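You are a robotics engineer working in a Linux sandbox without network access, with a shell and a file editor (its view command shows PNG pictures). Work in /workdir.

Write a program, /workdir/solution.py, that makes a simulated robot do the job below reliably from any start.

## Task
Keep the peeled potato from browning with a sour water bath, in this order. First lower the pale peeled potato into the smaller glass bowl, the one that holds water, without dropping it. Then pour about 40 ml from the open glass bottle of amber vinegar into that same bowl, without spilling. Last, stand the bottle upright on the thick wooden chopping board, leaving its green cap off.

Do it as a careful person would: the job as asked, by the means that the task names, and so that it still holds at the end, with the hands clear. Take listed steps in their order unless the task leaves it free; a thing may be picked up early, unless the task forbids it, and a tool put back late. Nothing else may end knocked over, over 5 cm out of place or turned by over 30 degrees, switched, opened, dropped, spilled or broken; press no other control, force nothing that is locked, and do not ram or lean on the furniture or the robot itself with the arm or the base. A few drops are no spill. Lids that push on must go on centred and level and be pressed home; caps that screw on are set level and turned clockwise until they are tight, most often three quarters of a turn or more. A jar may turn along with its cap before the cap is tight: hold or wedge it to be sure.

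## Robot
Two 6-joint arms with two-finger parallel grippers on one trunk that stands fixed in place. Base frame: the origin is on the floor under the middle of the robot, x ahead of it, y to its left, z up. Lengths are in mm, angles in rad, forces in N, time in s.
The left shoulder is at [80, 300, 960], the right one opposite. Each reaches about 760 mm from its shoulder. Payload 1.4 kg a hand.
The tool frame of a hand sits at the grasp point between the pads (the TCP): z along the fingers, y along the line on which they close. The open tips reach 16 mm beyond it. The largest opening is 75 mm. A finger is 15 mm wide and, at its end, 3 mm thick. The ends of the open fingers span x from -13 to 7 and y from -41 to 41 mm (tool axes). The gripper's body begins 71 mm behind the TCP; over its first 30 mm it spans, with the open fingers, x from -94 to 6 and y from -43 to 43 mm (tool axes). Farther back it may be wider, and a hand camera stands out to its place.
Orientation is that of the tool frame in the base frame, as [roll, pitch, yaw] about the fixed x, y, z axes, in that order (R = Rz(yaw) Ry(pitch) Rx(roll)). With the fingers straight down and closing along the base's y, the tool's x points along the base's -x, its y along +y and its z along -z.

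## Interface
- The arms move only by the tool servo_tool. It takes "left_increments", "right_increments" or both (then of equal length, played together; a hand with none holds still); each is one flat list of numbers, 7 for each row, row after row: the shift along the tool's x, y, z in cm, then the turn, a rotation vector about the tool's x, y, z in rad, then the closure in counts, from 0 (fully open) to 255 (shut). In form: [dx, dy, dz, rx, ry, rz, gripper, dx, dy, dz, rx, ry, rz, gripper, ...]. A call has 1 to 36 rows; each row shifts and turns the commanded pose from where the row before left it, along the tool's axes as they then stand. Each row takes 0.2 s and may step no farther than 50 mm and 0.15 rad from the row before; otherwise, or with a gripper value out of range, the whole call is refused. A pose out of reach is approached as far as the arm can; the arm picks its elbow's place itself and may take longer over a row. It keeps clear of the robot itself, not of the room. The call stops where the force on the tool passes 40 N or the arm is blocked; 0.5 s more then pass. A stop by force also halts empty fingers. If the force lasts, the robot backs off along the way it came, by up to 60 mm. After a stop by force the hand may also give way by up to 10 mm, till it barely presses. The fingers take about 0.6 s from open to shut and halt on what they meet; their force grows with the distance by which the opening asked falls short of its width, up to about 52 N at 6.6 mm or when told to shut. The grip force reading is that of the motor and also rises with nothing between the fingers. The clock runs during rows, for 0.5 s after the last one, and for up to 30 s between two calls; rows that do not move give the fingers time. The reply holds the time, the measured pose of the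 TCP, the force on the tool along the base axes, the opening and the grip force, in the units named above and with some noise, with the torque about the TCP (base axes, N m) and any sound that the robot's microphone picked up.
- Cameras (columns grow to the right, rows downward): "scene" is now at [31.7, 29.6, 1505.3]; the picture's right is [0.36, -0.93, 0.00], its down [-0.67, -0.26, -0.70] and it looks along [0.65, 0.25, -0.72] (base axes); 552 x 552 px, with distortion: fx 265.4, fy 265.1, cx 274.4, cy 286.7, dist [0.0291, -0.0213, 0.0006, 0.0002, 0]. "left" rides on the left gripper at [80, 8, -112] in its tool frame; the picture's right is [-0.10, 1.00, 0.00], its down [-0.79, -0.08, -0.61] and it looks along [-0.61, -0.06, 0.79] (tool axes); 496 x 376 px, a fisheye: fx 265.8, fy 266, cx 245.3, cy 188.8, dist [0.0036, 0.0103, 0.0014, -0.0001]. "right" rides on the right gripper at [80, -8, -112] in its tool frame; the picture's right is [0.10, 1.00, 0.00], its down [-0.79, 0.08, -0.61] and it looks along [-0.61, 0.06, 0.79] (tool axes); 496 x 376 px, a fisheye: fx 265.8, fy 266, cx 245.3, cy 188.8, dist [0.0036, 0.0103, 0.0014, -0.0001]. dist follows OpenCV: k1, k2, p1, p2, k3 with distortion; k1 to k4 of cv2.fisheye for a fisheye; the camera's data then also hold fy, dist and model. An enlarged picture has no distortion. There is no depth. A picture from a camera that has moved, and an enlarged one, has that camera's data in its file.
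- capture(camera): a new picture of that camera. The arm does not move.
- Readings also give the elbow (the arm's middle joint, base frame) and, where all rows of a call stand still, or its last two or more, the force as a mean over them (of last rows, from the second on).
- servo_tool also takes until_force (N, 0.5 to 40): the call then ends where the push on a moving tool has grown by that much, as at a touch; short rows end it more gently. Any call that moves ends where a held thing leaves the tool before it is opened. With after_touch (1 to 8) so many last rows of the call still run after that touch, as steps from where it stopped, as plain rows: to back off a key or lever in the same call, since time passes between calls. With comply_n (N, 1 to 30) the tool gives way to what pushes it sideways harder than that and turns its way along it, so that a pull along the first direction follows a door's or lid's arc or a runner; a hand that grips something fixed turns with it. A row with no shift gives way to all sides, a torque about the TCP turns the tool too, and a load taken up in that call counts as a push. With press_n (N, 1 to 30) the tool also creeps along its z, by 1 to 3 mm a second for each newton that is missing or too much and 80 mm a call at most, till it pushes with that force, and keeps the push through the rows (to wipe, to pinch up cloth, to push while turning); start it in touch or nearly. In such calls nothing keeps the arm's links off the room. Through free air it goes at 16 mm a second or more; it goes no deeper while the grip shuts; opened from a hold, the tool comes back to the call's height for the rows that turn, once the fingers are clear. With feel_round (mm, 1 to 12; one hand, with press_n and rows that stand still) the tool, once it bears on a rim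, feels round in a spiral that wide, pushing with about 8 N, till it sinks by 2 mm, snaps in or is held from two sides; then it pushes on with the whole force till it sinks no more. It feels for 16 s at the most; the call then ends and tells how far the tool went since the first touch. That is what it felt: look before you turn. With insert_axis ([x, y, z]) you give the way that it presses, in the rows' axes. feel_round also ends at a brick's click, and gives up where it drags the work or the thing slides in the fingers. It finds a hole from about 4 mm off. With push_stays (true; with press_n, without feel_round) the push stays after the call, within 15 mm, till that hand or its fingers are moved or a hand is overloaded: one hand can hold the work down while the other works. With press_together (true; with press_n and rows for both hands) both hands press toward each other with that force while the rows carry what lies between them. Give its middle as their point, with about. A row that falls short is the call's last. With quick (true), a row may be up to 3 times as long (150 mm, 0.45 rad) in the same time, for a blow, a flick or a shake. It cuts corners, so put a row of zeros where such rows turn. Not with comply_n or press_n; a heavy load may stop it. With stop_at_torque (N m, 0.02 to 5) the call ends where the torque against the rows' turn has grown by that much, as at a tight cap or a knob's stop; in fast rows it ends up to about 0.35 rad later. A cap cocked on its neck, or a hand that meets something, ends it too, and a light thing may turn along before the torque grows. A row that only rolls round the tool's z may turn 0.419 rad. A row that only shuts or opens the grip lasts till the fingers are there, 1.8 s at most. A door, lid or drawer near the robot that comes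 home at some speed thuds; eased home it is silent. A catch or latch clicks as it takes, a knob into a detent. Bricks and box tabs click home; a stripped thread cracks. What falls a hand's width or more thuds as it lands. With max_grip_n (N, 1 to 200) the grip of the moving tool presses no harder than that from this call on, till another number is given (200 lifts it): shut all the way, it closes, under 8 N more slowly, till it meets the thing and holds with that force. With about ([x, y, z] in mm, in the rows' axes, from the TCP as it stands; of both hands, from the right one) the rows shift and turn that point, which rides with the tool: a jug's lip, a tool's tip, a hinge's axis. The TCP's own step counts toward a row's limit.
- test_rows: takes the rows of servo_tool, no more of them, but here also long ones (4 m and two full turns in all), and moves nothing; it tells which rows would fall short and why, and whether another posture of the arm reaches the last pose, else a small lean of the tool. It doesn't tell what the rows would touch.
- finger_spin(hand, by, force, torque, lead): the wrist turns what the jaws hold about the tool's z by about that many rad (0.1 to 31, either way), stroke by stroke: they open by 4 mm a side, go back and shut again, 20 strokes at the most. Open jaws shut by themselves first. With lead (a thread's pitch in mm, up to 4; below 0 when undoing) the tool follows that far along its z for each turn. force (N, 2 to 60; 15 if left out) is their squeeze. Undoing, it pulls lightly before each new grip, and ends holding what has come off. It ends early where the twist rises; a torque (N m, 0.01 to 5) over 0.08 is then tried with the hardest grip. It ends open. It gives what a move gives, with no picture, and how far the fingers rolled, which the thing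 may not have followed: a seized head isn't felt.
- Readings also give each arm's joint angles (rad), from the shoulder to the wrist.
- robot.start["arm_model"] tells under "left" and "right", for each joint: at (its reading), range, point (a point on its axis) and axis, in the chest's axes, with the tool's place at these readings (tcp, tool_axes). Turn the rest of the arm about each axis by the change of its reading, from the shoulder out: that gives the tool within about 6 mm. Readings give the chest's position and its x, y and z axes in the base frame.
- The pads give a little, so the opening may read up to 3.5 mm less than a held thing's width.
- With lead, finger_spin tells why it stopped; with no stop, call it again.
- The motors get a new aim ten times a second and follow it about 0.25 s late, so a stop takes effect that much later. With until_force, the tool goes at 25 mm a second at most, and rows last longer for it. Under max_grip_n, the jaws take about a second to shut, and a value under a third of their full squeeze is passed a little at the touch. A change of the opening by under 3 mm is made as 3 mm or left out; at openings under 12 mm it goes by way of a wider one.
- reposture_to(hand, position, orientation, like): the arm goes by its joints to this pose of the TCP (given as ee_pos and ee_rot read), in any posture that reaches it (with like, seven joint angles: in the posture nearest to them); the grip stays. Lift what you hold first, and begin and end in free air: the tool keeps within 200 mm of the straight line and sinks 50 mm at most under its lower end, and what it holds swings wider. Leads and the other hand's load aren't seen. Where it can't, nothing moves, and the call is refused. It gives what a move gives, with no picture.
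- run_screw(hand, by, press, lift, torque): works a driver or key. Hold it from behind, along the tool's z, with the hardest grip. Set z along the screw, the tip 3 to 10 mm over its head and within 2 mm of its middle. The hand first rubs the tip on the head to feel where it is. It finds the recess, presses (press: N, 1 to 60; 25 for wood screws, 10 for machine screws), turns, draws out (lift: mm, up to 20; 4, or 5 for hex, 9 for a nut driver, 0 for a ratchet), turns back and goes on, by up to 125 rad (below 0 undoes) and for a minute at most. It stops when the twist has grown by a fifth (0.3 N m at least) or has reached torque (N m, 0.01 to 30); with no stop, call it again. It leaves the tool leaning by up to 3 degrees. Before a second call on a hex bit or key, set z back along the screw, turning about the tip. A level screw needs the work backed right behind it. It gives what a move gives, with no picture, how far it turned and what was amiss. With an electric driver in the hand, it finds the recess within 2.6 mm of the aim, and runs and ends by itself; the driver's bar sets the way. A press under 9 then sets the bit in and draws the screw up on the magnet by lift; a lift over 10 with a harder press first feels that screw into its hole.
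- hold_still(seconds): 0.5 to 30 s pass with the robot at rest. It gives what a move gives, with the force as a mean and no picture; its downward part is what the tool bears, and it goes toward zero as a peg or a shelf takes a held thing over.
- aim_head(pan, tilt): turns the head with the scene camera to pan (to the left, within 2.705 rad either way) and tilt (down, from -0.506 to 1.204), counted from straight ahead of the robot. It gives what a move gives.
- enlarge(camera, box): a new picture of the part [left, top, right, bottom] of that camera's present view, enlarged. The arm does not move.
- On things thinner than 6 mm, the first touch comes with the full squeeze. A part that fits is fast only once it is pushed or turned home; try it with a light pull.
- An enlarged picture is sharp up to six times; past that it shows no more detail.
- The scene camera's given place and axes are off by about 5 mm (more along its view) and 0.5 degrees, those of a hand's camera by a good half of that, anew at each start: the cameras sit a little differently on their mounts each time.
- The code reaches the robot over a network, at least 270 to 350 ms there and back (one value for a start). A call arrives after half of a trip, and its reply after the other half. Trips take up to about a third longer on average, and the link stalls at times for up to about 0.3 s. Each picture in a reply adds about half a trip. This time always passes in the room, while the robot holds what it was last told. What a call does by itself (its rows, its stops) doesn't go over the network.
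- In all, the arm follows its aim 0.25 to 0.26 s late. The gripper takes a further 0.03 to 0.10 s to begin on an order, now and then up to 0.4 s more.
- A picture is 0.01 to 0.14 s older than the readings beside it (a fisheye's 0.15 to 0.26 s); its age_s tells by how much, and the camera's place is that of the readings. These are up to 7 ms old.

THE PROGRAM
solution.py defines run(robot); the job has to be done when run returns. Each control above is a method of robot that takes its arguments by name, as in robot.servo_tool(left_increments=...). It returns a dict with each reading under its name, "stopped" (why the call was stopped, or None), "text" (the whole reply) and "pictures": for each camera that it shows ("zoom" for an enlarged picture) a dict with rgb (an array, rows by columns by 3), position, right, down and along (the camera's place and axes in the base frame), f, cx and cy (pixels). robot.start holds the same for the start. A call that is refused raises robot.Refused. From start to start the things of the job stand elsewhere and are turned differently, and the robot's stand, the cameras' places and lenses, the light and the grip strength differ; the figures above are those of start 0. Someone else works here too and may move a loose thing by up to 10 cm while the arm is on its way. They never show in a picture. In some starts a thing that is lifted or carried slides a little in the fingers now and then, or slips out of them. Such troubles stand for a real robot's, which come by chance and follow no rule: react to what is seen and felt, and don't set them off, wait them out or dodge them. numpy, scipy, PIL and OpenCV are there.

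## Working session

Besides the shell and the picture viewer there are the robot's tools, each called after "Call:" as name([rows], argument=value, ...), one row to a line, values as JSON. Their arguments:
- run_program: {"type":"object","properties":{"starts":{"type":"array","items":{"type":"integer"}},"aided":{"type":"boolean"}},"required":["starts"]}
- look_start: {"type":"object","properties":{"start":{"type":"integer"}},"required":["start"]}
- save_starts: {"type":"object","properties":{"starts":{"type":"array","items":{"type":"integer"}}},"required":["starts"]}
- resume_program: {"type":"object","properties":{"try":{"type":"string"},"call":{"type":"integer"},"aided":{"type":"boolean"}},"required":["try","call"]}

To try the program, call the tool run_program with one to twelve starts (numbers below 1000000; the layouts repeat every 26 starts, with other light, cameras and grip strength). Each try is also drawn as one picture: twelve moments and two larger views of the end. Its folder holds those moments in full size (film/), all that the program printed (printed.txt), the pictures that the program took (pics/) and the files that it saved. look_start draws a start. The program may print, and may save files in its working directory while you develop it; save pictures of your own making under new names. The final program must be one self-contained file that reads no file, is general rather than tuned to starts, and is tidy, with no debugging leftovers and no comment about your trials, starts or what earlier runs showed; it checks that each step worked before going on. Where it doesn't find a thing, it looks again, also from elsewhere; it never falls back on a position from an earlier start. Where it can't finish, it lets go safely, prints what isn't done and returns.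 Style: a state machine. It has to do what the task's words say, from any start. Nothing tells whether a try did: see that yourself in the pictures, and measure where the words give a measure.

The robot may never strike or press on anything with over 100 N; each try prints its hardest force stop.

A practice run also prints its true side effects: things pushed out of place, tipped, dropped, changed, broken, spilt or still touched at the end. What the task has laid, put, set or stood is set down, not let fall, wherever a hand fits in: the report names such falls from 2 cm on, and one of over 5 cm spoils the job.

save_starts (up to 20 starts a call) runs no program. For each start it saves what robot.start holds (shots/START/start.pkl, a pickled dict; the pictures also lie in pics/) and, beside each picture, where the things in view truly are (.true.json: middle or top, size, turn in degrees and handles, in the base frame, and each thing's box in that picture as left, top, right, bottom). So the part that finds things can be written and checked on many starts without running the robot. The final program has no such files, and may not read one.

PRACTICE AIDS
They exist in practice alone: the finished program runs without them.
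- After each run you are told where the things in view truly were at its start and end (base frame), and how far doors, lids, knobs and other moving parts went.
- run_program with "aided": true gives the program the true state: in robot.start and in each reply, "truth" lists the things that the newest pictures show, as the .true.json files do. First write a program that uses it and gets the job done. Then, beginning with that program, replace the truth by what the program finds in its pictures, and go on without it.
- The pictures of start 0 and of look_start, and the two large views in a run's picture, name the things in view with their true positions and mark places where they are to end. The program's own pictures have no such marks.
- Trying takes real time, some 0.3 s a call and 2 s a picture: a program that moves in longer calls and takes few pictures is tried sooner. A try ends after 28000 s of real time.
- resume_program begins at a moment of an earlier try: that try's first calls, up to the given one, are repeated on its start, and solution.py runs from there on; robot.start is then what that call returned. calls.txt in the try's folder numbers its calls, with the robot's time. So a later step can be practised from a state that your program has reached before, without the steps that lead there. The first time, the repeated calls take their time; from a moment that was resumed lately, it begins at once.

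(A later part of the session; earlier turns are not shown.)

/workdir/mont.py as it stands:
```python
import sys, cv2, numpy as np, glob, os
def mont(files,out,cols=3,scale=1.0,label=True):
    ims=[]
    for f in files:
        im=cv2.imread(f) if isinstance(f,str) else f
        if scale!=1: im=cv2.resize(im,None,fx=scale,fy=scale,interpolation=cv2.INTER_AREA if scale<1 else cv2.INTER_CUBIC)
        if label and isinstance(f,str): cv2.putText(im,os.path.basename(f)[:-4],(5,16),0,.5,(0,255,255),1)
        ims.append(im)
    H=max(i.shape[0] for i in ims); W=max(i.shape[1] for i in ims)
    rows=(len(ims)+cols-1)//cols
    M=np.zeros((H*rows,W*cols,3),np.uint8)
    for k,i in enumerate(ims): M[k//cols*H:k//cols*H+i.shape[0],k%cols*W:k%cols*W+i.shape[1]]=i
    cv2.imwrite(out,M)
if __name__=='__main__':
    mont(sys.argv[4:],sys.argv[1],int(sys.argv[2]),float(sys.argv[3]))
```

```bash
cd /workdir && cat src/d_vision.py src/e_register.py
```

```text
# ---------------------------------------------------------------- finding things in pictures

BOWL_SEEN, POTATO_SEEN, RING_SEEN, OUTLINE_SEEN, LEVEL_SEEN = 0.5, 0.25, 0.2, 0.5, 0.15


def log_colours(view, blur):
    return np.log(cv2.GaussianBlur(view.rgb.astype(np.float32), (0, 0), blur) + 10.0)


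def level_grid(centre, half, step, yaw=0.0):
    """A square grid of points on a level plane."""
    offsets = np.arange(-half, half + step / 2, step)
    x, y = np.meshgrid(offsets, offsets, indexing="ij")
    return centre + np.stack([x, y, 0 * x], -1) @ turn(UP * yaw).T


def covered(view, things, margin):
    """Mask of the pixels that the things take up."""
    mask = np.zeros((view.height, view.width), np.uint8)
    for thing in things:
        pixels = np.clip(view.project(thing.hull()), -2000, 2000)
        cv2.fillConvexPoly(mask, cv2.convexHull(np.round(pixels).astype(np.int32)), 1)
    return cv2.dilate(mask, np.ones((2 * margin + 1,) * 2, np.uint8)) > 0


def climb(score, start, steps, rounds=9, batch=120):
    """Shrinking random search for the highest score of a batch-wise function."""
    random = np.random.default_rng(0)
    best, steps = np.array(start, float), np.array(steps, float)
    for _ in range(rounds):
        trials = np.vstack([best, best + random.normal(size=(batch, len(best))) * steps])
        scores = score(trials)
        best, steps = trials[scores.argmax()], steps * 0.68
    return best, float(scores.max())


def find_board(view):
    """The board: the patch of its size that is most orange against what lies around it."""
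    rgb = cv2.GaussianBlur(view.rgb.astype(np.float32), (0, 0), 0.8)
    orange = rgb[..., 0] - rgb[..., 2]
    step, best = 5.0, (0.0, None)
    inner = tuple(int(2 * h / step) | 1 for h in BOARD_HALF)
    outer = tuple(n + 10 for n in inner)
    share = np.prod(inner) / np.prod(outer)
    for yaw in rad(np.arange(-30, 31, 5)):
        grid = level_grid(np.array([600.0, 100.0, BOARD_TOP]), 650.0, step, yaw)
        pixels = view.project(grid)
        top = sample(orange, pixels)
        inside = ndimage.uniform_filter(top, inner)
        around = (ndimage.uniform_filter(top, outer) - share * inside) / (1 - share)
        in_view = ndimage.uniform_filter(view.shows(pixels).astype(np.float32), outer, mode="constant") > 0.97
        peak = np.unravel_index(((inside - around) * in_view).argmax(), top.shape)
        contrast = (inside - around)[peak] * in_view[peak]
        if contrast > best[0]:
            best = (contrast, (*grid[peak][:2], yaw), contrast / inside[peak])
    log('find board', best)  # DEV
    return Board(*best[1]) if best[1] and best[2] > 0.25 else None


def refine_board(view, board):
    """Lay the board's outline on the edges where its top is brighter than what lies beyond."""
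    red = log_colours(view, 0.8)[..., 0].copy()
    along = np.linspace(-0.9, 0.9, 40)
    normals = np.repeat([[1.0, 0], [-1, 0], [0, 1], [0, -1]], len(along), axis=0)
    edge = (normals + np.tile(along, 4)[:, None] * normals[:, ::-1]) * BOARD_HALF

    def score(trials):
        axes = Rotation.from_rotvec(trials[:, 2:] * UP).as_matrix()[:, :, :2]
        centres = np.column_stack([trials[:, :2], np.full(len(trials), BOARD_TOP)])
        inner, outer = (sample(red, view.project(centres[:, None] + (edge + s * normals) @ axes.transpose(0, 2, 1)))
                        for s in (-5.0, 5.0))
        return np.tanh(inner - outer).mean(-1)

    start = (*board.centre[:2], turn_vector(board.axes)[2])
    best, quality = climb(score, start, (12.0, 12.0, 0.04))
    log('board', best, quality)  # DEV
    return Board(*best) if quality > 0.2 else None


def find_bowl(view, near, reach, hidden, share=0.6):
    """The water bowl, by the dark and bright lines that its rim draws, and how clearly at least that share of it shows."""
    colours, free = log_colours(view, 0.6).mean(-1), (~hidden).astype(np.float32)
    ring = circle(np.zeros(3), 1.0, 144)
    rim_radius, rim_level = BOWL_RADIUS - 2.0, BOARD_TOP + BOWL_HEIGHT - 1.5

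    def score(trials):
        centres = np.column_stack([trials, np.full(len(trials), rim_level)])
        bands = np.stack([sample(colours, view.project(centres[:, None] + ring * (rim_radius + s)))
                          for s in (-3.0, -1.5, 0.0, 1.5, 3.0)])
        bands = bands.reshape(5, len(trials), -1, 4).mean(-1)
        pixels = view.project(centres[:, None] + ring[1::4] * rim_radius)
        usable = sample(free, pixels) * view.shows(pixels, 3)
        lines = np.tanh(np.abs(np.diff(bands, 2, axis=0)).mean(0) / 0.12)
        return (lines * usable).sum(-1) / np.maximum(usable.sum(-1), share * usable.shape[-1])

    trials = level_grid(near, reach, 3.0).reshape(-1, 3)[:, :2]
    scores = np.concatenate([score(part) for part in np.array_split(trials, len(trials) // 1000 + 1)])
    best, quality = climb(score, trials[scores.argmax()], (1.5, 1.5), 4, 40)
    log('bowl', best, quality, np.median(scores))  # DEV
    return Bowl(np.append(best, BOARD_TOP)), quality


def paleness(view, board):
    """For each pixel, how far its colour leans from the board's wood toward the yellow of peeled potato."""
    colours = log_colours(view, 1.0)
    pixels = view.project(level_grid(board.centre, 200.0, 8.0)).reshape(-1, 2)
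    wood = sample(colours, pixels[view.shows(pixels)]) if view.shows(pixels).sum() > 40 else colours.reshape(-1, 3)
    wood = np.median(wood[wood[:, 0] > np.percentile(wood[:, 0], 90) - 0.7], axis=0)
    red, green, blue = np.moveaxis(colours - wood, -1, 0)
    pale = (green - red) - 0.25 * (blue - red)
    return np.where((green > -1.0) & (green - red < 0.5), pale, 0.0).astype(np.float32)


class PotatoFinder:
    """Scores poses of the lying potato in one picture, by how pale its outline's inside is against the outside."""

    ANGLES = np.linspace(0, 2 * np.pi, 48, endpoint=False)

    def __init__(self, view, board, hidden=None):
        self.view, self.board = view, board
        self.colours = log_colours(view, 0.8)
        self.pale = np.clip(paleness(view, board), 0.0, 0.14) / 0.14
        self.free = np.ones(self.pale.shape, np.float32) if hidden is None else (~hidden).astype(np.float32)

    def outline(self, centres, axes, sizes):
        """Points (size, pose, angle) where the line of sight grazes the potato, grown about its middle."""
        eye = np.einsum("nji,nj->ni", axes, self.view.origin - centres) / POTATO_HALF
        square = dot(eye, eye)[:, None]
        u = unit(np.cross(eye, [1.0, 0.013, 0.007]))
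        v = unit(np.cross(eye, u))
        around = np.cos(self.ANGLES)[:, None] * u[:, None] + np.sin(self.ANGLES)[:, None] * v[:, None]
        ball = (eye / square)[:, None] + np.sqrt(np.maximum(1 - 1 / square, 0))[:, None] * around
        return centres[:, None] + np.multiply.outer(sizes, (ball * POTATO_HALF) @ axes.transpose(0, 2, 1))

    def lying(self, trials):
        return self.board.put(trials) + POTATO_HALF[2] * UP, turn(trials[:, 2:] * UP)

    def score(self, centres, axes):
        pixels = self.view.project(self.outline(centres, axes, np.array([0.3, 0.65, 0.9, 1.1, 1.3])))
        usable = sample(self.free, pixels) * self.view.shows(pixels, 1)
        pale = sample(self.pale, pixels)
        inside = (pale[:3] * usable[:3]).sum((0, 2)) / (usable[:3].sum((0, 2)) + 6.0)
        outside = (pale[3:] * usable[3:]).sum((0, 2)) / (usable[3:].sum((0, 2)) + 1.0)
        step = sample(self.colours, pixels[2]) - sample(self.colours, pixels[3])
        both = usable[2] * usable[3]
        edge = (np.tanh(np.linalg.norm(step, axis=-1) / 0.4) * both).sum(-1) / (both.sum(-1) + 2.0)
        return (inside - outside) * np.minimum(both.mean(-1) / 0.6, 1.0), edge

    def search(self, near, reach, last=None):
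        """The potato within reach of a place, and how clearly it shows. What the picture cannot tell stays as it last was."""
        def merit(trials):
            centres, axes = self.lying(trials)
            contrast, edge = self.score(centres, axes)
            change = np.hypot(np.linalg.norm(centres - last.centre, axis=-1) / 40.0, np.sin(trials[:, 2] - last.yaw)) if last else 0.0
            return contrast * (0.5 + edge) - 0.2 * np.tanh(change)

        places = level_grid(near, reach, 6.0).reshape(-1, 3)
        middles = self.view.project(self.lying(places)[0])
        pale = sample(cv2.GaussianBlur(self.pale * self.free, (0, 0), 4.0), middles) * self.view.shows(middles)
        places = places[np.argsort(-pale)[:900]]
        trials = np.vstack([places * [1, 1, 0] + yaw * UP for yaw in np.arange(6) * np.pi / 6])
        best = climb(merit, trials[merit(trials).argmax()], (4.0, 4.0, 0.2), 8, 60)[0]
        centres, axes = self.lying(best[None])
        contrast, edge = self.score(centres, axes)
        log('potato', best, contrast[0], edge[0])  # DEV
        return Potato(centres[0], axes[0]), float(contrast[0])


class BottleFinder:
    """Scores bottle poses in one picture, by the glass's outline and the green ring on the neck."""

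    HEIGHTS = np.linspace(8.0, 208.0, 80)
    RUN = 5

    def __init__(self, view, hidden=None):
        self.view = view
        self.colours = log_colours(view, 0.7)
        self.green = np.clip(self.colours[..., 1] - self.colours[..., 0] + 0.05, 0.0, 0.45) / 0.45
        self.free = np.ones(self.green.shape, np.float32) if hidden is None else (~hidden).astype(np.float32)

    def _frame(self, feet, axes):
        """For each pose: the camera's height along the axis, its distance, the ways toward it and across."""
        to_camera = self.view.origin - feet
        height = (to_camera * axes).sum(-1, keepdims=True)
        toward = to_camera - height * axes
        distance = np.linalg.norm(toward, axis=-1, keepdims=True)
        return height, distance, toward / distance, np.cross(axes, toward / distance)

    def outline(self, feet, axes):
        """Points (pose, side, height) where the line of sight grazes the glass."""
        height, distance, toward, across = self._frame(feet, axes)
        z = self.HEIGHTS
        r, slope = bottle_radius(z), (bottle_radius(z + 3) - bottle_radius(z - 3)) / 6
        sine = np.clip((r + slope * (height - z)) / distance, -0.98, 0.98)
        middle = feet[:, None] + z[:, None] * axes[:, None] + (r * sine)[..., None] * toward[:, None]
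        half = (r * np.sqrt(1 - sine ** 2))[..., None] * across[:, None]
        return np.stack([middle - half, middle + half], 1)

    def arc(self, feet, axes, z, radius, angles):
        """Points on the near side of a circle round the bottle."""
        _, _, toward, across = self._frame(feet, axes)
        around = np.cos(angles)[:, None] * toward[:, None] + np.sin(angles)[:, None] * across[:, None]
        return (feet + z * axes)[:, None] + radius * around

    def _usable(self, pixels):
        return sample(self.free, pixels) * self.view.shows(pixels, 1)

    def _edges(self, points):
        pixels = self.view.project(points)
        normal = unit(np.gradient(pixels, axis=-2))[..., ::-1] * [1, -1]
        step = sample(self.colours, pixels + normal) - sample(self.colours, pixels - normal)
        runs = step.reshape(len(points), -1, self.RUN, 3).mean(2)
        usable = self._usable(pixels).reshape(len(points), -1, self.RUN).min(-1)
        strength = np.sqrt(np.linalg.norm(runs, axis=-1) / 0.5)
        return (np.tanh(strength) * usable + 0.4 * (1 - usable)).mean(-1)

    def ring_score(self, feet, axes):
        pixels = [self.view.project(self.arc(feet, axes, RING_HEIGHT + rise, RING_RADIUS - 0.5, np.linspace(-1.3, 1.3, 11)))
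                  for rise in (-5.5, 0.0, 4.5)]
        below, on, above = (sample(self.green, p) for p in pixels)
        return ((on - 0.5 * (below + above)) * self._usable(pixels[1])).mean(-1)

    def outline_score(self, feet, axes):
        return self._edges(self.outline(feet, axes))

    def base_score(self, feet, axes):
        return self._edges(self.arc(feet, axes, 1.5, 30.8, np.linspace(-1.1, 1.1, 20)))

    def search(self, feet):
        """The standing place, of those given, that fits best, and how well the ring and the outline fit."""
        ring = np.concatenate([self.ring_score(part, UP + 0 * part) for part in np.array_split(feet, len(feet) // 5000 + 1)])
        feet = feet[np.argsort(-ring)[:60]]
        start = feet[(self.ring_score(feet, UP + 0 * feet) + self.outline_score(feet, UP + 0 * feet)).argmax()]
        return self.fit(Bottle(start), 2.0, 0.01)

    def fit(self, guess, shift, tilt, depth=1.0):
        """The pose near the guess that fits best. It may be off by shift (mm) and tilt (rad), in depth by a share of that."""
        toward, across = (way[0] for way in self._frame(guess.foot[None], guess.axis[None])[2:])
        ways = np.array([guess.axis, across, toward])
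        spread = np.array([shift, shift, shift * depth, tilt, tilt * depth])
        pivot = 120.0

        def poses(trials):
            axes = unit(guess.axis + trials[:, 3:] @ ways[1:])
            return guess.at(pivot) + trials[:, :3] @ ways - pivot * axes, axes

        def score(trials):
            feet, axes = poses(trials)
            return (self.outline_score(feet, axes) + 0.5 * self.ring_score(feet, axes)
                    + 0.1 * self.base_score(feet, axes) - 0.004 * ((trials / spread) ** 2).sum(-1))

        trials = np.random.default_rng(1).normal(size=(2000, 5)) * spread
        starts = trials[np.argsort(-score(trials))[:3]]
        best = max((climb(score, start, spread * 0.3) for start in starts), key=lambda found: found[1])[0]
        feet, axes = poses(climb(score, best, np.minimum(spread * 0.2, [1, 1, 1, 0.008, 0.008]), 7)[0][None])
        return Bottle(feet[0], axes[0]), float(self.ring_score(feet, axes)[0]), float(self.outline_score(feet, axes)[0])


def find_level(view, bottle):
    """The height on a leaning bottle's axis at which the liquid's surface lies, and how clearly it shows."""
    colours = log_colours(view, 0.7)
    low = unit(bottle.axis * bottle.axis[2] - UP)
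    near = np.cross(bottle.axis, low)
    near *= np.sign(near @ (view.origin - bottle.foot))
    levels, share = np.arange(85.0, 175.0, 0.2), np.linspace(0.2, 0.8, 24)
    slope = math.tan(bottle.tilt)
    z = levels[:, None] + 0 * share
    for _ in range(8):
        radius = bottle_radius(z) - BOTTLE_WALL
        z = levels[:, None] + slope * share * radius
    around = share[:, None] * low + np.sqrt(1 - share ** 2)[:, None] * near
    line = bottle.foot + z[..., None] * bottle.axis + radius[..., None] * around
    usable = np.clip((z - LABEL_TOP - 3.0) / 2.0, 0.0, 1.0)

    def step(reach):
        red, _, blue = np.moveaxis(sample(colours, view.project(line + reach * UP))
                                   - sample(colours, view.project(line - reach * UP)), -1, 0)
        return (np.tanh(np.minimum(blue, blue - red) / 0.5) * usable).sum(-1) / (usable.sum(-1) + 2.0)

    scores = step(0.7) + step(1.5) + step(3.0)
    peak = scores.argmax()
    weights = over(step(0.7), 0.3 * step(0.7)[peak]) * (np.abs(levels - levels[peak]) < 2.5)
    log('level', levels[peak], scores[peak] / 3, scores[np.abs(levels - levels[peak]) > 6].max() / 3)  # DEV
    return float(weights @ levels / max(weights.sum(), 1e-9)), float(scores[peak] / 3.0)


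def local_contrast(brightness, mask):
    """Fine pattern of brightness within a mask, free of the light's level."""
    weight = mask.astype(np.float32)
    values = np.log(brightness.astype(np.float32) + 8.0) * weight

    def blur(sigma):
        return cv2.GaussianBlur(values, (0, 0), sigma) / (cv2.GaussianBlur(weight, (0, 0), sigma) + 1e-4)

    return (blur(1.0) - blur(9.0)) * weight


def match_patches(expected, usable, seen, reach, half=16):
    """Pixels of the expected picture, and where their surroundings are found in the seen one."""
    padded = np.pad(seen, reach + half)
    share = ndimage.uniform_filter(usable.astype(np.float32), 2 * half + 1, mode="constant")
    places = np.argwhere(share[::12, ::12] > 0.9) * 12
    places = places[(places >= half).all(1) & (places < np.array(seen.shape) - half).all(1)]
    pairs = []
    for y, x in places[::len(places) // 200 + 1]:
        fit = cv2.matchTemplate(padded[y:y + 2 * (reach + half) + 1, x:x + 2 * (reach + half) + 1],
                                expected[y - half:y + half + 1, x - half:x + half + 1], cv2.TM_CCOEFF_NORMED)
        j, i = np.unravel_index(fit.argmax(), fit.shape)
        if fit[j, i] > 0.5 and 0 < i < 2 * reach and 0 < j < 2 * reach:
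            dx, dy = (0.5 * (a - c) / (a - 2 * b + c - 1e-9) for a, b, c in (fit[j, i - 1:i + 2], fit[j - 1:j + 2, i]))
            pairs.append((x, y, x + i - reach + dx, y + j - reach + dy))
    pairs = np.array(pairs, float).reshape(-1, 4)
    return pairs[:, :2], pairs[:, 2:]


def locate_camera(view, scene):
    """Shift and turn of a hand camera that lay the board's grain on that in the head camera's overview."""
    pixels = np.stack(np.meshgrid(np.arange(view.width), np.arange(view.height)), -1).astype(float)
    rays = view.rays(pixels) @ view.axes
    rgb = view.rgb.astype(np.float32)
    seen = local_contrast(rgb[..., 1], (rgb[..., 0] > 1.25 * rgb[..., 2] + 5) & (rgb[..., 0] > 50))
    overview, board, things = scene.overview, scene.board, scene.things()
    spread = np.array([15.0] * 3 + [0.08] * 3)
    placed = view
    for reach, tolerance in ((56, 5.0), (12, 2.5), (5, 1.5)):
        ways = rays @ placed.axes.T
        points = placed.origin + ways * ((BOARD_TOP - placed.origin[2]) / np.minimum(ways[..., 2:], -1e-3))
        above = overview.project(points)
        usable = ((ways[..., 2] < -0.22) & (board.outside(points) < 0) & overview.shows(above)
                  & (sample(scene.open_wood, above) > 0.5) & ~covered(placed, things, 4))
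        expected = local_contrast(sample(overview.rgb[..., 1].astype(np.float32), above), usable)
        source, found = match_patches(expected, usable, seen, reach)
        if len(source) < 10:
            return None
        points, ways = placed.on_level(source, BOARD_TOP), view.rays(found) @ view.axes
        agreeing = cv2.solvePnPRansac(points, ways[:, :2] / ways[:, 2:], np.eye(3), None, iterationsCount=500,
                                      reprojectionError=tolerance / view.focal[0], flags=cv2.SOLVEPNP_AP3P)[3]
        if agreeing is None or len(agreeing) < 10:
            return None
        points, found = points[agreeing[:, 0]], found[agreeing[:, 0]]

        def misfit(x):
            moved = view.nudged(*np.split(x * spread, 2))
            return np.append((moved.project(points) - found).ravel(), x)

        fit = least_squares(misfit, np.zeros(6), loss="soft_l1")
        shift, spin = np.split(fit.x * spread, 2)
        placed = view.nudged(shift, spin)
    log('locate', len(source), len(points), np.std(fit.fun), shift, deg(spin))  # DEV
    if len(points) < 20 or np.abs(fit.x).max() > 3.5:
        return None
    slopes = fit.jac[:-6] / spread
    covariance = 4.0 * np.linalg.inv(slopes.T @ slopes) + np.diag([1.0] * 3 + [0.004] * 3) ** 2
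    return shift, spin, np.linalg.inv(covariance)


FINGER_EDGES = np.array([[[-37.9, 37.0, -33.3], [-3.5, 36.4, 13.9]], [[6.6, 37.1, 15.1], [5.5, 41.0, -50.7]],
                         [[7.0, 39.8, 15.7], [6.9, 44.8, -12.0]], [[6.9, 44.8, -12.0], [14.0, 55.1, -57.7]]])


def mount_shift(view):
    """How far a hand camera (placed in tool axes) sits from its given place, by where it sees the open fingers."""
    brightness = log_colours(view, 0.8).mean(-1)
    edges = np.moveaxis(np.linspace(FINGER_EDGES[:, 0], FINGER_EDGES[:, 1], 14)[1:-1], 0, 1)
    edges = np.concatenate([edges, edges * [1, -1, 1]])

    def score(trials):
        pixels = view.project(edges - trials[:, None, None])
        normal = unit(np.gradient(pixels, axis=-2))[..., ::-1] * [1, -1]
        step = sample(brightness, pixels + normal) - sample(brightness, pixels - normal)
        return np.tanh(np.sqrt(np.abs(step.reshape(len(trials), -1, 4).mean(-1)) / 0.5)).mean(-1)

    trials = np.random.default_rng(0).normal(size=(2500, 3)) * 4.0
    shift, quality = climb(score, trials[score(trials).argmax()], (1.5, 1.5, 1.5), 7, 60)
    log('mount', shift, quality)  # DEV
    return shift


def own_fingers(view, arm):
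    """Mask of what a hand's own fingers and gripper cover in its camera's picture."""
    h = arm.opening / 2
    finger = np.array([[8, h - 1, 17], [-7, h - 1, 17], [8, h + 5, 17], [8, h + 24, -55], [8, h - 1, -70], [-62, h - 1, -70]])
    rack = np.array([[x, y, z] for x in (8.0, -90.0) for y in (-60.0, 0.0, 60.0) for z in (-65.0, -100.0)])
    mask = np.zeros((view.height, view.width), np.uint8)
    p, R = arm.pose
    for part in (finger, finger * [1, -1, 1], rack):
        pixels = np.clip(view.project(p + part @ R.T), -3000, 3000)
        cv2.fillConvexPoly(mask, cv2.convexHull(np.round(pixels).astype(np.int32)), 1)
    return mask > 0
```

```bash
cd /workdir && cat src/f_plan.py
```

```text
# ---------------------------------------------------------------- planning

NEAR_BOTTLE, STANDOFF = 60.0, (140.0, 35.0)  # back from the grasp of a bottle, and up
BOTTLE_LIFT = ((11.0, 25.0), (35.0, 60.0))
CARRYING_LEAN, POURING_LEAN = rad(48.0), rad(54.0)  # held more level, the bottle bends the wrist so far that it counts as blocked


class Scene:
    """What is known of the table."""

    def __init__(self):
        self.board = self.bowl = self.potato = self.bottle = None
        self.overview = self.open_wood = None

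    def things(self):
        return [thing for thing in (self.bowl, self.potato, self.bottle) if thing]

    def distance(self, points, but=None):
        """Distance to the table, to the things on it, and to its ends, where the other kitchenware stands."""
        ahead, left = np.moveaxis(((points - self.board.centre) @ self.board.axes)[..., :2], -1, 0)
        table = np.maximum(points[..., 2] - TABLE_TOP, -BOARD_HALF[0] - 40.0 - ahead)
        between_ends = np.minimum(BOARD_HALF[1] + 40.0 - left, points[..., 1] + 460.0)
        ends = np.maximum.reduce([between_ends, points[..., 2] - TABLE_TOP - 160.0, 330.0 - points[..., 0]])
        others = [thing.distance(points) for thing in (self.board, self.potato, self.bottle) if thing and thing is not but]
        return np.minimum.reduce([table, ends, self.bowl.distance(points, hollow=but is self.bowl)] + others)


def hand_balls(opening):
    """Balls (x, y, z, radius; tool axes) that hold the fingers, the gripper's body and the camera."""
    h = opening / 2
    side = np.array([[4, h + 1, 14, 4], [-5, h + 1, 14, 4], [0, h + 5, -15, 9], [-26, h + 5, -15, 10], [-42, h + 7, -36, 15],
                     [-4, h + 11, -58, 18], [-40, h + 11, -58, 18], [-75, h + 11, -60, 18],
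                     [-4, 31, -84, 21], [-44, 31, -84, 21], [-84, 31, -84, 21], [83, 6, -122, 24]], float)
    middle = [[-44, 0, -115, 38], [-44, 0, -150, 38], [10, 0, -122, 16], [45, 0, -122, 16]]
    return np.vstack([side, side * [1, -1, 1, 1], middle])


def holding(bottle):
    """Balls that hold a hand and the bottle in it."""
    return np.vstack([hand_balls(2 * BOTTLE_RADIUS), bottle.balls()])


class Planner:
    """Searches poses and routes for one arm that keep within its joints' travel and clear of the scene."""

    EASY, FAIR, HARD, UNFIT = 4.0, 14.0, 50.0, 100.0  # costs

    def __init__(self, offsets, scene):
        self.offsets, self.kinematics, self.scene = offsets, offsets.kinematics, scene
        self.reserved = []  # balls (middles, radii) that the other arm takes up

    def angles(self, p, R):
        return self.kinematics.angles(p - self.offsets.values[6:], R)

    def body(self, angles, balls):
        """Middles and radii of balls that hold the forearm and wrist, with those that ride on the hand."""
        joints, axes, (p, R) = self.kinematics.chain(angles)
        elbow, knuckle, wrist = (joints[..., k, :] for k in (2, 3, 4))
        arm = np.stack([elbow, (3 * elbow + knuckle) / 4, (elbow + knuckle) / 2, (elbow + 3 * knuckle) / 4,
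                        knuckle, wrist, wrist + 65.0 * axes[..., 4, :]], -2)
        points = np.concatenate([p[..., None, :] + balls[:, :3] @ np.swapaxes(R, -1, -2), arm], -2)
        return points + self.offsets.values[6:], np.append(balls[:, 3], [50.0, 45.0, 45.0, 45.0, 52.0, 45.0, 45.0])

    def clearance(self, angles, balls, but=None):
        """The least gap between the arm and the scene or the robot's trunk."""
        points, radii = self.body(angles, balls)
        trunk = np.hypot(over(points[..., 0], 100.0), over(np.abs(points[..., 1]), 170.0))[..., :len(balls)]
        gaps = [self.scene.distance(points, but) - radii, trunk - balls[:, 3]]
        for middles, sizes in self.reserved:
            apart = cdist(points.reshape(-1, 3), middles) - sizes
            gaps.append(apart.min(-1).reshape(points.shape[:-1]) - radii)
        return np.concatenate(gaps, -1).min(-1)

    def strain(self, poses, balls, but=None, gap=12.0):
        """Cost of batches of poses: it grows near the joints' ends and under the wanted gap."""
        angles = np.stack([self.angles(*pose) for pose in poses])
        room, clear = self.offsets.room(angles).min(0), self.clearance(angles, balls, but).min(0)
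        return (3.0 * (over(0.2, room) / 0.16) ** 2 + 3.0 * (over(gap, clear) / gap) ** 2
                + self.UNFIT * ((room < 0.04) | (clear < 0.0)))

    def search(self, poses, cost, bounds, most=HARD):
        """The poses for the parameters within bounds that cost least; None where even they cost too much."""
        low, high = np.array(bounds, float).T
        trials = np.random.default_rng(0).uniform(low, high, (2000, len(low)))
        found = [climb(lambda t: -cost(np.clip(t, low, high)), start, (high - low) / 10, 8, 60)
                 for start in trials[np.argsort(cost(trials))[:3]]]
        best, score = max(found, key=lambda f: f[1])
        log('plan', np.round(np.clip(best, low, high), 2).tolist(), -score)  # DEV
        return poses(np.clip(best, low, high)) if -score < most else None

    def route(self, start, goal, balls, but=None, upright=None):
        """Poses from start to goal by the joints, bending round what is in the way; None if there is no way."""
        a, b = self.angles(*start), self.angles(*goal)
        t = np.linspace(0, 1, 25)[:, None]
        bumps = np.hstack([4 * t * (1 - t) ** 3 * 2.37, 4 * t ** 3 * (1 - t) * 2.37])
        ends = np.stack([a, b])
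        wanted = np.interp(t[:, 0], [0, 0.3, 0.7, 1], np.insert(np.minimum(self.clearance(ends, balls, but), 25.0), 1, [25, 25]))
        least_room = min(0.04, self.offsets.room(ends).min())

        def paths(bends):
            return a + (b - a) * t + bumps @ bends.reshape(-1, 2, 6)

        def cost(bends):
            path = paths(bends)
            clear = self.clearance(path, balls, but)
            total = (over(wanted, clear) ** 2).mean(-1) / 10.0 + 4.0 * (bends ** 2).sum(-1)
            total += self.UNFIT * (clear < np.minimum(wanted - 2.0, 4.0)).any(-1)
            total += 2000.0 * over(least_room, self.offsets.room(path)).max(-1)
            if upright is not None:
                standing = (self.kinematics.chain(path)[2][1] @ upright)[..., 2]
                total += 500.0 * over(standing[:, [0, -1]].min() - 0.1, standing).max(-1)
            return total

        bends = np.zeros(12)
        for spread in (0.12, 0.25, 0.5):
            if cost(bends[None])[0] > (0.3 if spread < 0.2 else 20.0):
                bends = climb(lambda trials: -cost(trials), bends, np.full(12, spread), 8, 60)[0]
        log('route', cost(bends[None])[0], np.abs(bends).max())  # DEV
        if cost(bends[None])[0] >= self.UNFIT:
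            return None
        p, R = self.kinematics.chain(paths(bends)[0])[2]
        return list(zip(p[1:-1] + self.offsets.values[6:], R[1:-1])) + [goal]

    def leaned(self, p, R, more):
        """Batches of poses with the fingers leaning more outward, as a wrist needs it higher up."""
        return p, turn(more[..., None] * unit(np.cross(p - self.kinematics.base, UP))) @ R

    def board_view(self, camera):
        """A pose well clear of everything, from which the hand camera looks steeply on open wood."""
        scene = self.scene
        wood = level_grid(scene.board.centre, 180.0, 60.0).reshape(-1, 3)
        wood = wood[scene.bowl.distance(wood + 40.0 * UP) > 15.0]

        def view(trials):
            return trials[..., :3], hand_axes(*trials.T[3:])

        def cost(trials):
            p, R = view(trials)
            pixels = camera.project((wood - p[:, None]) @ R)
            steep = -unit(wood - (p + R @ camera.origin)[:, None])[..., 2]
            seen = (steep * camera.shows(pixels, 20) * (pixels[..., 1] < 230)).mean(-1)
            return self.strain([(p, R)], hand_balls(75.0) + [0, 0, 0, 35.0], gap=20.0) - 10.0 * seen + trials[:, 5] ** 2

        return self.search(view, cost, [(280, 450), (-200, 400), (1040, 1160), (-1.2, 1.2), (0.1, 1.0), (-1.2, 1.2)])

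    def lookout(self, camera, place):
        """A pose near the trunk from which the hand camera sees a place over its fingers."""
        def view(trials):
            return trials[..., :3], hand_axes(*trials.T[3:])

        def cost(trials):
            p, R = view(trials)
            pixel = camera.project(((place - p)[:, None] @ R)[:, 0])
            return self.strain([(p, R)], hand_balls(75.0), gap=45.0) + (((pixel - [245.0, 120.0]) / 30.0) ** 2).sum(-1) + trials[:, 5] ** 2

        return self.search(view, cost, [(260, 340), (-450, 450), (1100, 1250), (-1.5, 1.5), (0.4, 1.7), (-0.5, 0.5)])

    def potato_grasp(self, most=HARD):
        """Poses for a grasp across the potato's long axis: well short of it, near it, on it, and lifted."""
        potato = self.scene.potato

        def poses(trials):
            side, skew, pitch, tilt, short, more = trials.T
            R = euler_axes(potato.yaw + np.pi * (side > 0) + skew, pitch, tilt)
            p = potato.centre - short[..., None] * R[..., 2]
            return [self.leaned(p - 60.0 * R[..., 2] + 15.0 * UP, R, more / 2), (p - 38.0 * R[..., 2], R), (p, R),
                    self.leaned(p + (BOWL_HEIGHT + 20.0) * UP, R, more)]

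        def cost(trials):
            before, near, grasp, lifted = poses(trials)
            return (self.strain([grasp], hand_balls(75.0), potato, 6.0) + self.strain([before, near, lifted], hand_balls(75.0), potato)
                    + ((trials[:, 1:] / [0.15, 0.7, 0.3, 8.0, 0.3]) ** 2).sum(-1))

        return self.search(poses, cost, [(-1, 1), (-0.45, 0.45), (-1.2, -0.3), (-0.6, 0.6), (-3, 9), (0, 0.6)], most)

    def potato_release(self, held, place, reach, unfit):
        """Poses above and on a spot near the place, for the held potato; unfit gives the cost of its middle and long axis."""
        def poses(trials):
            R = euler_axes(*trials.T[:3])
            height = np.linalg.norm((R @ held.axes)[..., 2, :] * POTATO_HALF, axis=-1)
            p = place + np.stack([trials[..., 3], trials[..., 4], height], -1) - R @ held.centre
            return [self.leaned(p + (BOWL_HEIGHT + 20.0) * UP, R, trials[..., 5]), (p, R)]

        def cost(trials):
            above, (p, R) = poses(trials)
            midway, lengthwise = self.leaned(p + 40.0 * UP, R, 0.4 * trials[:, 5]), R @ held.axes[:, 0]
            return (self.strain([above, midway, (p, R)], hand_balls(75.0), self.scene.bowl) + unfit(p + R @ held.centre, lengthwise)
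                    + (lengthwise[:, 2] / 0.25) ** 2 + (trials[:, 5] / 0.3) ** 2)

        return self.search(poses, cost, [(-np.pi, np.pi), (-1.1, 0.3), (-0.8, 0.8), (-reach, reach), (-reach, reach), (0, 0.5)])

    def bottle_grasp(self, most=HARD):
        """The hand's axes, and the height on the bottle, for a grasp on its body from the side."""
        bottle = self.scene.bottle
        way = bottle.foot - self.kinematics.base

        def grasp(trials):
            return hand_axes(math.atan2(way[1], way[0]) + trials[..., 0], trials[..., 1]), trials[..., 2]

        def cost(trials):
            poses = [beside(bottle, *grasp(trials), *off) for off in ((0, 0), (NEAR_BOTTLE, 0), STANDOFF, *BOTTLE_LIFT)]
            usual = (((trials - [0.0, rad(67.0), 90.0]) / [0.5, 0.07, 6.0]) ** 2).sum(-1)
            stretch = (over(0.75, self.angles(*poses[0])[:, 2]) / 0.08) ** 2
            return self.strain(poses, hand_balls(75.0), bottle, 20.0) + usual + stretch

        return self.search(grasp, cost, [(-1.2, 1.2), (rad(60.0), rad(78.0)), (86.0, 112.0)], most)

    def bottle_lift(self, grasp):
        """Poses that lift the bottle from that grasp, the last one fit for carrying it."""
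        bottle = self.scene.bottle
        balls = holding(bottle.moved(*inverse(*beside(bottle, *grasp))))
        lift = [beside(bottle, *grasp, *off) for off in BOTTLE_LIFT]
        p, R = lift[-1]
        ways = np.array([unit((self.kinematics.base - p) * [1, 1, 0]), UP])

        def cost(trials):
            poses = [carrying(p + trials @ ways, R), (p + 0.5 * trials @ ways, R)]
            return self.strain(poses, balls, bottle, 25.0) + (((trials - [60.0, 60.0]) / [150.0, 50.0]) ** 2).sum(-1)

        return self.search(lambda best: lift + [carrying(p + best @ ways, R)], cost, [(0, 280), (10, 100)])

    def pour(self, held, tilts):
        """A way to tip the held bottle over the bowl, with the fingers dipped: a function from the tilt to the hand's pose."""
        level = upright_axes(held)
        pivot = held.at(100.0)

        def pose(trials, tilt):
            azimuth, aside, inset, height = trials.T
            way = heading(azimuth - np.pi / 2 + aside)
            place = self.scene.bowl.rim + height[..., None] * UP - way * (inset[..., None] + BOTTLE_HEIGHT - 100.0)
            R = turn(tilt * np.cross(UP, way)) @ turn(azimuth[..., None] * UP) @ level
            return place - R @ pivot, R

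        def cost(trials):
            poses = [pose(trials, tilt) for tilt in tilts]
            return (self.strain(poses, holding(held), gap=25.0) + ((lean_of(poses[-1][1]) - POURING_LEAN) / 0.03) ** 2
                    + (((trials - [0.0, 0.7, 15.0, 30.0]) / [0.4, 1.0, 10.0, 40.0]) ** 2).sum(-1))

        return self.search(lambda best: partial(pose, best), cost, [(-1.0, 0.8), (0.3, 1.3), (0, 35), (30, 130)])

    def bottle_show(self, held, tilt, azimuth):
        """A pose beside the bowl that leans the held bottle forward, so that its liquid shows above the label."""
        level = upright_axes(held)

        def pose(trials):
            way = heading(trials[..., 3] + trials[..., 4])
            R = turn(tilt * np.cross(UP, way)) @ turn(trials[..., 3:4] * UP) @ level
            return self.scene.bowl.rim + trials[..., :3] - R @ held.at(130.0), R

        def cost(trials):
            return (self.strain([pose(trials)], holding(held), gap=35.0)
                    + (((trials - [-30.0, 130.0, 90.0, azimuth, 0.0]) / [100.0, 60.0, 50.0, 0.12, 0.15]) ** 2).sum(-1))

        return self.search(pose, cost, [(-170, 100), (0, 200), (50, 160), (-0.9, 0.5), (-0.8, 0.8)])

    def watch(self, camera, bottle, holder):
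        """A pose from which the hand camera has a level side view of the leaning bottle, past the hand that holds it."""
        middle = bottle.at(120.0)
        side = unit(np.cross(bottle.axis, UP))
        closing = holder[1][:, 1] * np.sign(holder[1][:, 1] @ side)

        def pose(trials):
            R = hand_axes(*trials.T[3:])
            return middle + trials[..., :3] - R @ camera.origin, R

        def cost(trials):
            p, R = pose(trials)
            pixel = camera.project(((middle - p)[:, None] @ R)[:, 0])
            distance, sight = np.linalg.norm(trials[:, :3], axis=-1), unit(-trials[:, :3])
            return (self.strain([(p, R)], hand_balls(75.0), gap=45.0) + (((pixel - [245.0, 95.0]) / [40.0, 12.0]) ** 2).sum(-1)
                    + ((distance - 350.0) / 50.0) ** 2 + ((sight[:, 2] - 0.04) / 0.02) ** 2
                    + (np.linalg.norm(sight + unit(side + closing), axis=-1) / 0.15) ** 2)

        return self.search(pose, cost, [(-200, 100), (-460, -250), (-40, 10), (0.3, 2.0), (0.7, 1.8), (-1.2, 1.2)])

    def bottle_stand(self, held, unfit):
        """Poses that stand the held bottle and draw back from it; unfit gives the cost of places for its foot."""
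        level, board = upright_axes(held), self.scene.board

        def poses(trials):
            foot = board.put(board.centre + trials * [1, 1, 0])
            way = foot - self.kinematics.base
            azimuth = np.arctan2(way[..., 1], way[..., 0]) + trials[..., 2]
            R = turn(azimuth[..., None] * UP) @ level
            return [(foot - R @ held.foot - back * heading(azimuth) + up * UP, R) for back, up in ((0, 0), (65, 12), (105, 45))]

        def cost(trials):
            p, R = poses(trials)[0]
            carried = self.strain([carrying(p + 55.0 * UP, R)], holding(held), gap=40.0)
            return (carried + self.strain(poses(trials), hand_balls(75.0), gap=20.0) + unfit(p + R @ held.foot)
                    + (trials[:, 2] / 0.5) ** 2)

        return self.search(poses, cost, [(-170, 220), (-480, 220), (-1.2, 1.2)])


def beside(bottle, R, height, back=0.0, up=0.0):
    """The pose that grasps a standing bottle at that height, drawn back level and raised."""
    return bottle.foot + np.multiply.outer(height + up, UP) + 5.0 * R[..., 2] - back * unit(R[..., 2] * [1, 1, 0]), R


def carrying(p, R):
    """The pose with the fingers dipped about their closing line, to carry the bottle."""
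    dip = over(lean_of(R), CARRYING_LEAN)
    return p, turn(dip[..., None] * unit(np.cross(UP, R[..., 2]))) @ R


def upright_axes(held):
    """The hand's axes with the held bottle upright and the fingers toward the base's x."""
    left = unit(np.cross(held.axis, UP))
    return np.array([np.cross(left, held.axis), left, held.axis])
```

```bash
cd /workdir && cat src/g_arm.py; cat dv.py; cat sm.sh
```

```text
# ---------------------------------------------------------------- the robot

class Setback(Exception):
    """A step did not work as planned."""


def required(plan, what):
    if plan is None:
        raise Setback(f"no {what} was found")
    return plan


class Arm:
    """One arm: where it truly is, moves given as poses in the base frame, and its camera."""

    STIFFNESS = np.array([80.0, 80.0, 80.0, 10.0, 10.0, 10.0])  # N m / rad
    FRICTION = np.array([0.003, 0.009, 0.006, 0.005, 0.004, 0.005])  # rad by which a joint trails its command
    LOAD_FRICTION = np.array([0.0, 0.0007, 0.001, 0.0011, 0.0, 0.0])  # and more for each newton it bears

    def __init__(self, robot, side, scene):
        self.robot, self.side, self.scene = robot, side, scene
        self.outward = 1.0 if side == "left" else -1.0
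        self.kinematics = Kinematics(robot.start["arm_model"][side], np.array(robot.start["chest position"]))
        self.offsets = Offsets(self.kinematics)
        self.planner = Planner(self.offsets, scene)
        self.grip, self.held, self.weight, self.mount = OPEN, None, 0.0, None
        self.rest = (np.array([265.0, 480.0 * self.outward, 1060.0]), hand_axes(0.6 * self.outward, 0.3))
        self.way_out = []
        self.read(robot.start)
        self.command, self.target = self.reading, self.kinematics.angles(*self.reading)
        self.course, self.trim = np.zeros(6), np.zeros(6)
        self.camera = View(robot.start["pictures"][side]).moved(*inverse(*self.reading))

    def read(self, reply):
        self.reading = (np.array(reply[self.side + "_ee_pos"], float),
                        Rotation.from_euler("xyz", reply[self.side + "_ee_rot"]).as_matrix())
        self.joints = reply[self.side + "_joint angles"]
        self.opening, self.clock = reply[self.side + "_gripper_width"], reply["time_s"]
        self.reply = reply  # DEV

    @property
    def pose(self):
        return self.offsets.true_pose(*self.reading)

    def balls(self):
        return np.vstack([hand_balls(self.opening)] + ([self.held.balls()] if self.held else []))

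    def hides(self, view):
        """Mask of the pixels of another camera's picture that this arm may cover."""
        mask = np.zeros((view.height, view.width), np.uint8)
        for point, radius in zip(*self.planner.body(self.planner.angles(*self.pose), self.balls())):
            depth = (point - view.origin) @ view.axes[:, 2]
            if depth > 100.0:
                cv2.circle(mask, np.clip(view.project(point), -5000, 5000).astype(int).tolist(),
                           int((radius + 8.0) * view.focal[0] / depth), 1, -1)
        return mask > 0

    @property
    def aim(self):
        return self.offsets.true_pose(*self.kinematics.chain(self.target)[2])

    def needed_command(self):
        """The pose to command so that the soft joints come to rest at their targets, under the load they bear."""
        points, axes, (p, R) = self.kinematics.chain(self.target)
        load = p + R @ self.held.centre if self.held else p
        sag = dot(axes, np.cross(load - points, -self.weight * UP)) / 1000.0 / self.STIFFNESS
        angles = self.target - sag + self.course * (self.FRICTION + max(self.weight, 0.0) * self.LOAD_FRICTION) + self.trim
        return self.kinematics.chain(np.clip(angles, self.kinematics.low, self.kinematics.high))[2]

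    def play(self, poses, weights=(), **options):
        """A row for each pose. The weights (N) are what the hand bears in the last rows."""
        commands = [self.command]
        for pose, self.weight in zip(poses, [self.weight] * (len(poses) - len(weights)) + list(weights)):
            angles = self.kinematics.angles(*self.offsets.read_pose(*pose))
            self.target, self.course = angles, np.clip(self.course + (angles - self.target) / 0.008, -1.0, 1.0)
            commands += between(commands[-1], self.needed_command(), 45.0, 0.14)
        for first in range(1, len(commands), MOST_ROWS):
            self.send(commands[first:first + MOST_ROWS], **options)
        log('  move', self.side[0], len(commands) - 1, self.pose[0], 'err', self.pose[0] - poses[-1][0], deg(turn_vector(self.pose[1] @ poses[-1][1].T)), 'w', self.opening, 't', self.reply['time_s'], 'lead %.0f %.2f' % (norm(self.command[0] - self.reading[0]), norm(turn_vector(self.command[1].T @ self.reading[1]))), *[l for l in self.reply['text'].split('\n') if 'sound' in l or 'hear' in l])  # DEV
        with open('joints.txt', 'a') as f: print(self.outward, len(poses), self.weight, *self.target, *self.kinematics.angles(*self.reading), *self.kinematics.angles(*self.command), *self.course, *self.trim, file=f)  # DEV

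    def send(self, commands, **options):
        rows = [[*(R0.T @ (p1 - p0) / 10.0), *turn_vector(R0.T @ R1), self.grip]
                for (p0, R0), (p1, R1) in zip([self.command] + commands, commands)]
        reply = self.robot.servo_tool(**{self.side + "_increments": np.ravel(rows).tolist()}, **options)
        self.command = commands[-1]
        self.read(reply)
        lost = self.held is not None and self.opening < 20.0
        if lost or reply["stopped"] or "out of reach" in reply["text"]:
            log(' | '.join(l for l in reply['text'].split('\n') if not l.startswith(('chest', 'left_', 'right_')))[:700], reply['stopped'])  # DEV
            if lost:
                self.held, self.weight, self.way_out = None, 0.0, self.way_out[-1:]
            self.stay()
            raise Setback(f"the {self.side} hand lost its hold" if lost else f"the {self.side} arm was stopped")

    def stay(self):
        """A stop leaves the command unknown: set it outright to the one that keeps the hand where it is."""
        self.target, self.course, self.trim = self.kinematics.angles(*self.reading), np.zeros(6), np.zeros(6)
        self.command = p, R = self.needed_command()
        self.read(self.robot.reposture_to(hand=self.side, position=p.tolist(), like=self.joints,
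                                          orientation=Rotation.from_matrix(R).as_euler("xyz").tolist()))

    def glide(self, waypoints, **pace):
        self.play(paced(self.aim, waypoints, **pace))

    def miss(self):
        """How far the hand is from its aim: in mm, and a turn as the way it makes at a hand's length."""
        (p, R), (aim, axes) = self.pose, self.aim
        return max(norm(p - aim), 120.0 * norm(turn_vector(R.T @ axes)))

    def settle(self, within):
        """Trim the command until the aim is read as reached. A hand that meets something stops trying."""
        before, trim = 50.0, self.trim
        for _ in range(4):
            miss, error = self.miss(), self.target - self.kinematics.angles(*self.reading)
            if miss <= within or miss > max(0.9 * before, 10.0):
                break
            self.course = np.clip(self.course + error / 0.008, -1.0, 1.0)
            before, self.trim = miss, self.trim + 0.5 * error
            self.play([self.aim] * 2)
        if self.miss() > max(within, 8.0):
            self.trim = trim
        if self.miss() > within + 12.0:
            raise Setback(f"the {self.side} arm fell short")

    def go(self, waypoints, within=3.0, **pace):
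        self.glide(waypoints, **pace)
        self.settle(within)

    def route(self, goal):
        """A way that keeps clear of the scene, and does not tip a held bottle."""
        upright = self.held.axis if isinstance(self.held, Bottle) else None
        return required(self.planner.route(self.aim, goal, self.balls(), upright=upright), f"free way for the {self.side} arm")

    def travel(self, goal, within=4.0, **pace):
        route = self.route(goal)
        self.way_out, self.trim = [], np.zeros(6)
        self.go(route, within, **pace)

    def set_grip(self, closure, rows=5, **options):
        self.grip = closure
        self.play([self.aim] * rows, **options)

    def take(self, thing, force, lift):
        """Close on a thing that lies between the fingers, check its width, take up its weight and lift it."""
        self.set_grip(SHUT, 7, max_grip_n=force)
        log('grip', self.opening, self.reply[self.side + '_finger_force'])  # DEV
        if not thing.WIDTHS[0] < self.opening < thing.WIDTHS[1]:
            raise Setback(f"the {self.side} hand missed its grasp")
        self.held, self.way_out = thing.moved(*inverse(*self.pose)), lift
        self.back_out()
        self.settle(15.0)

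    def set_down(self, pose, way_out, closure=OPEN):
        """Lower what is held from above a pose till it is borne, and let go. Gives it as it then stands."""
        p, R = pose
        near, down = (p + 20.0 * UP, R), (p - 3.0 * UP, R)
        self.play(paced(self.aim, [near], 50.0, 0.35) + paced(near, [down], 25.0) + [down] * 12, np.linspace(self.weight, -2.0, 12))
        rise = self.pose[0][2] - p[2]
        log('borne at', rise)  # DEV
        if not -22.0 < rise < 45.0:
            raise Setback(f"the {self.side} hand found no footing for its load")
        self.play([(p + rise * UP, R)] * 4, np.linspace(-2.0, 0.0, 4))
        thing, self.held, self.way_out = self.held.moved(*self.pose), None, way_out
        self.set_grip(closure)
        return thing

    def back_out(self):
        """Leave a tight place by the way that was noted for it, first taking up the weight of what is held."""
        poses = paced(self.aim, self.way_out, 65.0, 0.35) if self.way_out else []
        if self.held and self.weight <= 0.0:
            self.play([self.aim] * 8 + poses, [*np.linspace(self.weight, self.held.WEIGHT, 8)] + [self.held.WEIGHT] * len(poses))
        elif poses:
            self.play(poses)
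        self.way_out = []

    def withdraw(self):
        """Take the empty hand to rest beside the table."""
        self.back_out()
        self.grip = OPEN
        if norm(self.aim[0] - self.rest[0]) > 50.0:
            self.travel(self.rest, 20.0)

    def look(self, at=None):
        """The hand camera's picture, truly placed; enlarged round the points that are given."""
        if at is None:
            view = View(self.robot.capture(camera=self.side)["pictures"][self.side])
            R = view.axes @ self.camera.axes.T
            self.reading = (view.origin - R @ self.camera.origin, R)
        else:
            box = self.camera.nudged(self.mount, np.zeros(3)).moved(*self.pose).box(at, 16)
            view = View(self.robot.enlarge(camera=self.side, box=box)["pictures"]["zoom"])
        view = view.moved(*inverse(*self.reading))
        if self.mount is None:
            self.mount = mount_shift(view)
        view = view.nudged(self.mount, np.zeros(3)).moved(*self.pose)
        keep(self.side, dict(view=vars(view), pose=self.pose, reading=self.reading, held=self.held and vars(self.held)))  # DEV
        return view

    def locate(self):
        """Look, and learn from the board's grain where the hand truly is. Gives the picture, and whether that worked."""
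        view = self.look()
        error = locate_camera(view, self.scene)
        if error:
            in_hand = view.moved(*inverse(*self.pose))
            self.offsets.learn(self.reading, view.origin, *error)
            view = in_hand.moved(*self.pose)
        return view, error is not None


class Head:
    """The head camera."""

    def __init__(self, robot):
        self.robot, self.aimed, self.view = robot, None, None

    def aim(self, pan, tilt):
        if self.aimed != (pan, tilt):
            self.robot.aim_head(pan=pan, tilt=tilt)
            self.aimed = (pan, tilt)
        self.view = View(self.robot.capture(camera="scene")["pictures"]["scene"])
        keep('head', dict(view=vars(self.view)))  # DEV

    def zoom(self, points):
        view = View(self.robot.enlarge(camera="scene", box=self.view.box(points, 4))["pictures"]["zoom"])
        keep('zoom', dict(view=vars(view)))  # DEV
        return view
import sys, glob, pickle, os, json, time
for _f in sorted(glob.glob('/workdir/src/[a-w]_*.py')): exec(compile(open(_f).read(),_f,'exec'))
from mont import mont
np.set_printoptions(precision=1,suppress=True,linewidth=200)
def log(*a): pass
def keep(*a): pass
def ld(f): return pickle.load(open(f,'rb'))
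def vw(r): return View(list(r['pictures'].values())[0])
def tr(r): return {t['name']:t for t in r['truth']}
def bgr(v,s=1): 
    im=v.rgb[...,::-1].copy()
    return im if s==1 else cv2.resize(im,None,fx=s,fy=s,interpolation=cv2.INTER_CUBIC)
def draw(im,v,P,col=(0,255,255),s=1,closed=False,dots=False):
    q=(v.project(P)+.5)*s-.5
    if dots:
        for a in q.reshape(-1,2):
            if np.abs(a).max()<5000: cv2.circle(im,(int(a[0]*16),int(a[1]*16)),20,col,-1,cv2.LINE_AA,4)
    else: cv2.polylines(im,[np.clip(q*16,-1e6,1e6).astype(np.int32)],closed,col,1,cv2.LINE_AA,4)
def circ(c,r,n=60):
    a=np.linspace(0,2*np.pi,n); return np.asarray(c,float)+r*np.c_[np.cos(a),np.sin(a),0*a]
def kv(run,n):
    d=ld(glob.glob(f'/workdir/runs/{run}/k{n:03d}_*')[0]); v=View.__new__(View); v.__dict__.update(d['view']); v.d=d; return v
def drawb(im,v,b,col=(0,255,255),s=1):
    F=BottleFinder(v); o=F.outline(b.foot[None],b.axis[None])[0]
    for k in (0,1): draw(im,v,o[k][::2],col,s,dots=True)
    draw(im,v,F.arc(b.foot[None],b.axis[None],RING_HEIGHT,RING_RADIUS,np.linspace(-1.5,1.5,9))[0],col,s,dots=True)
    draw(im,v,F.arc(b.foot[None],b.axis[None],1.5,30.8,np.linspace(-1.5,1.5,9))[0],col,s,dots=True)
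#!/bin/bash
# summary of runs
for r in runs/$1_*; do echo "== $r $(grep -c SETBACK $r/log.txt) setbacks; max lead $(grep -o 'lead [0-9]* [0-9.]*' $r/log.txt | awk '{print $3}' | sort -n | tail -1); borne $(grep 'borne at' $r/log.txt | awk '{printf "%.0f ",$3}'); grips $(grep '^grip' $r/log.txt | awk '{printf "%s ",$2}')"
grep -E 'MEASURE|SIP|POURED' $r/log.txt | awk '/MEASURE/{v=$NF; s=$(NF-2)} /SIP/{printf "[%.0f@%.1f %.1fs]",$3,$8,$10} /POURED/{if(n++==0) printf "V0=%.0f ",v; else printf "%.1f(e%.1f,s%.2f) ",$2,$5,s} END{print ""}'
grep -hE 'sound|hear|MOVED' $r/log.txt | sed 's/.*lead//' | cut -c1-150; done
```

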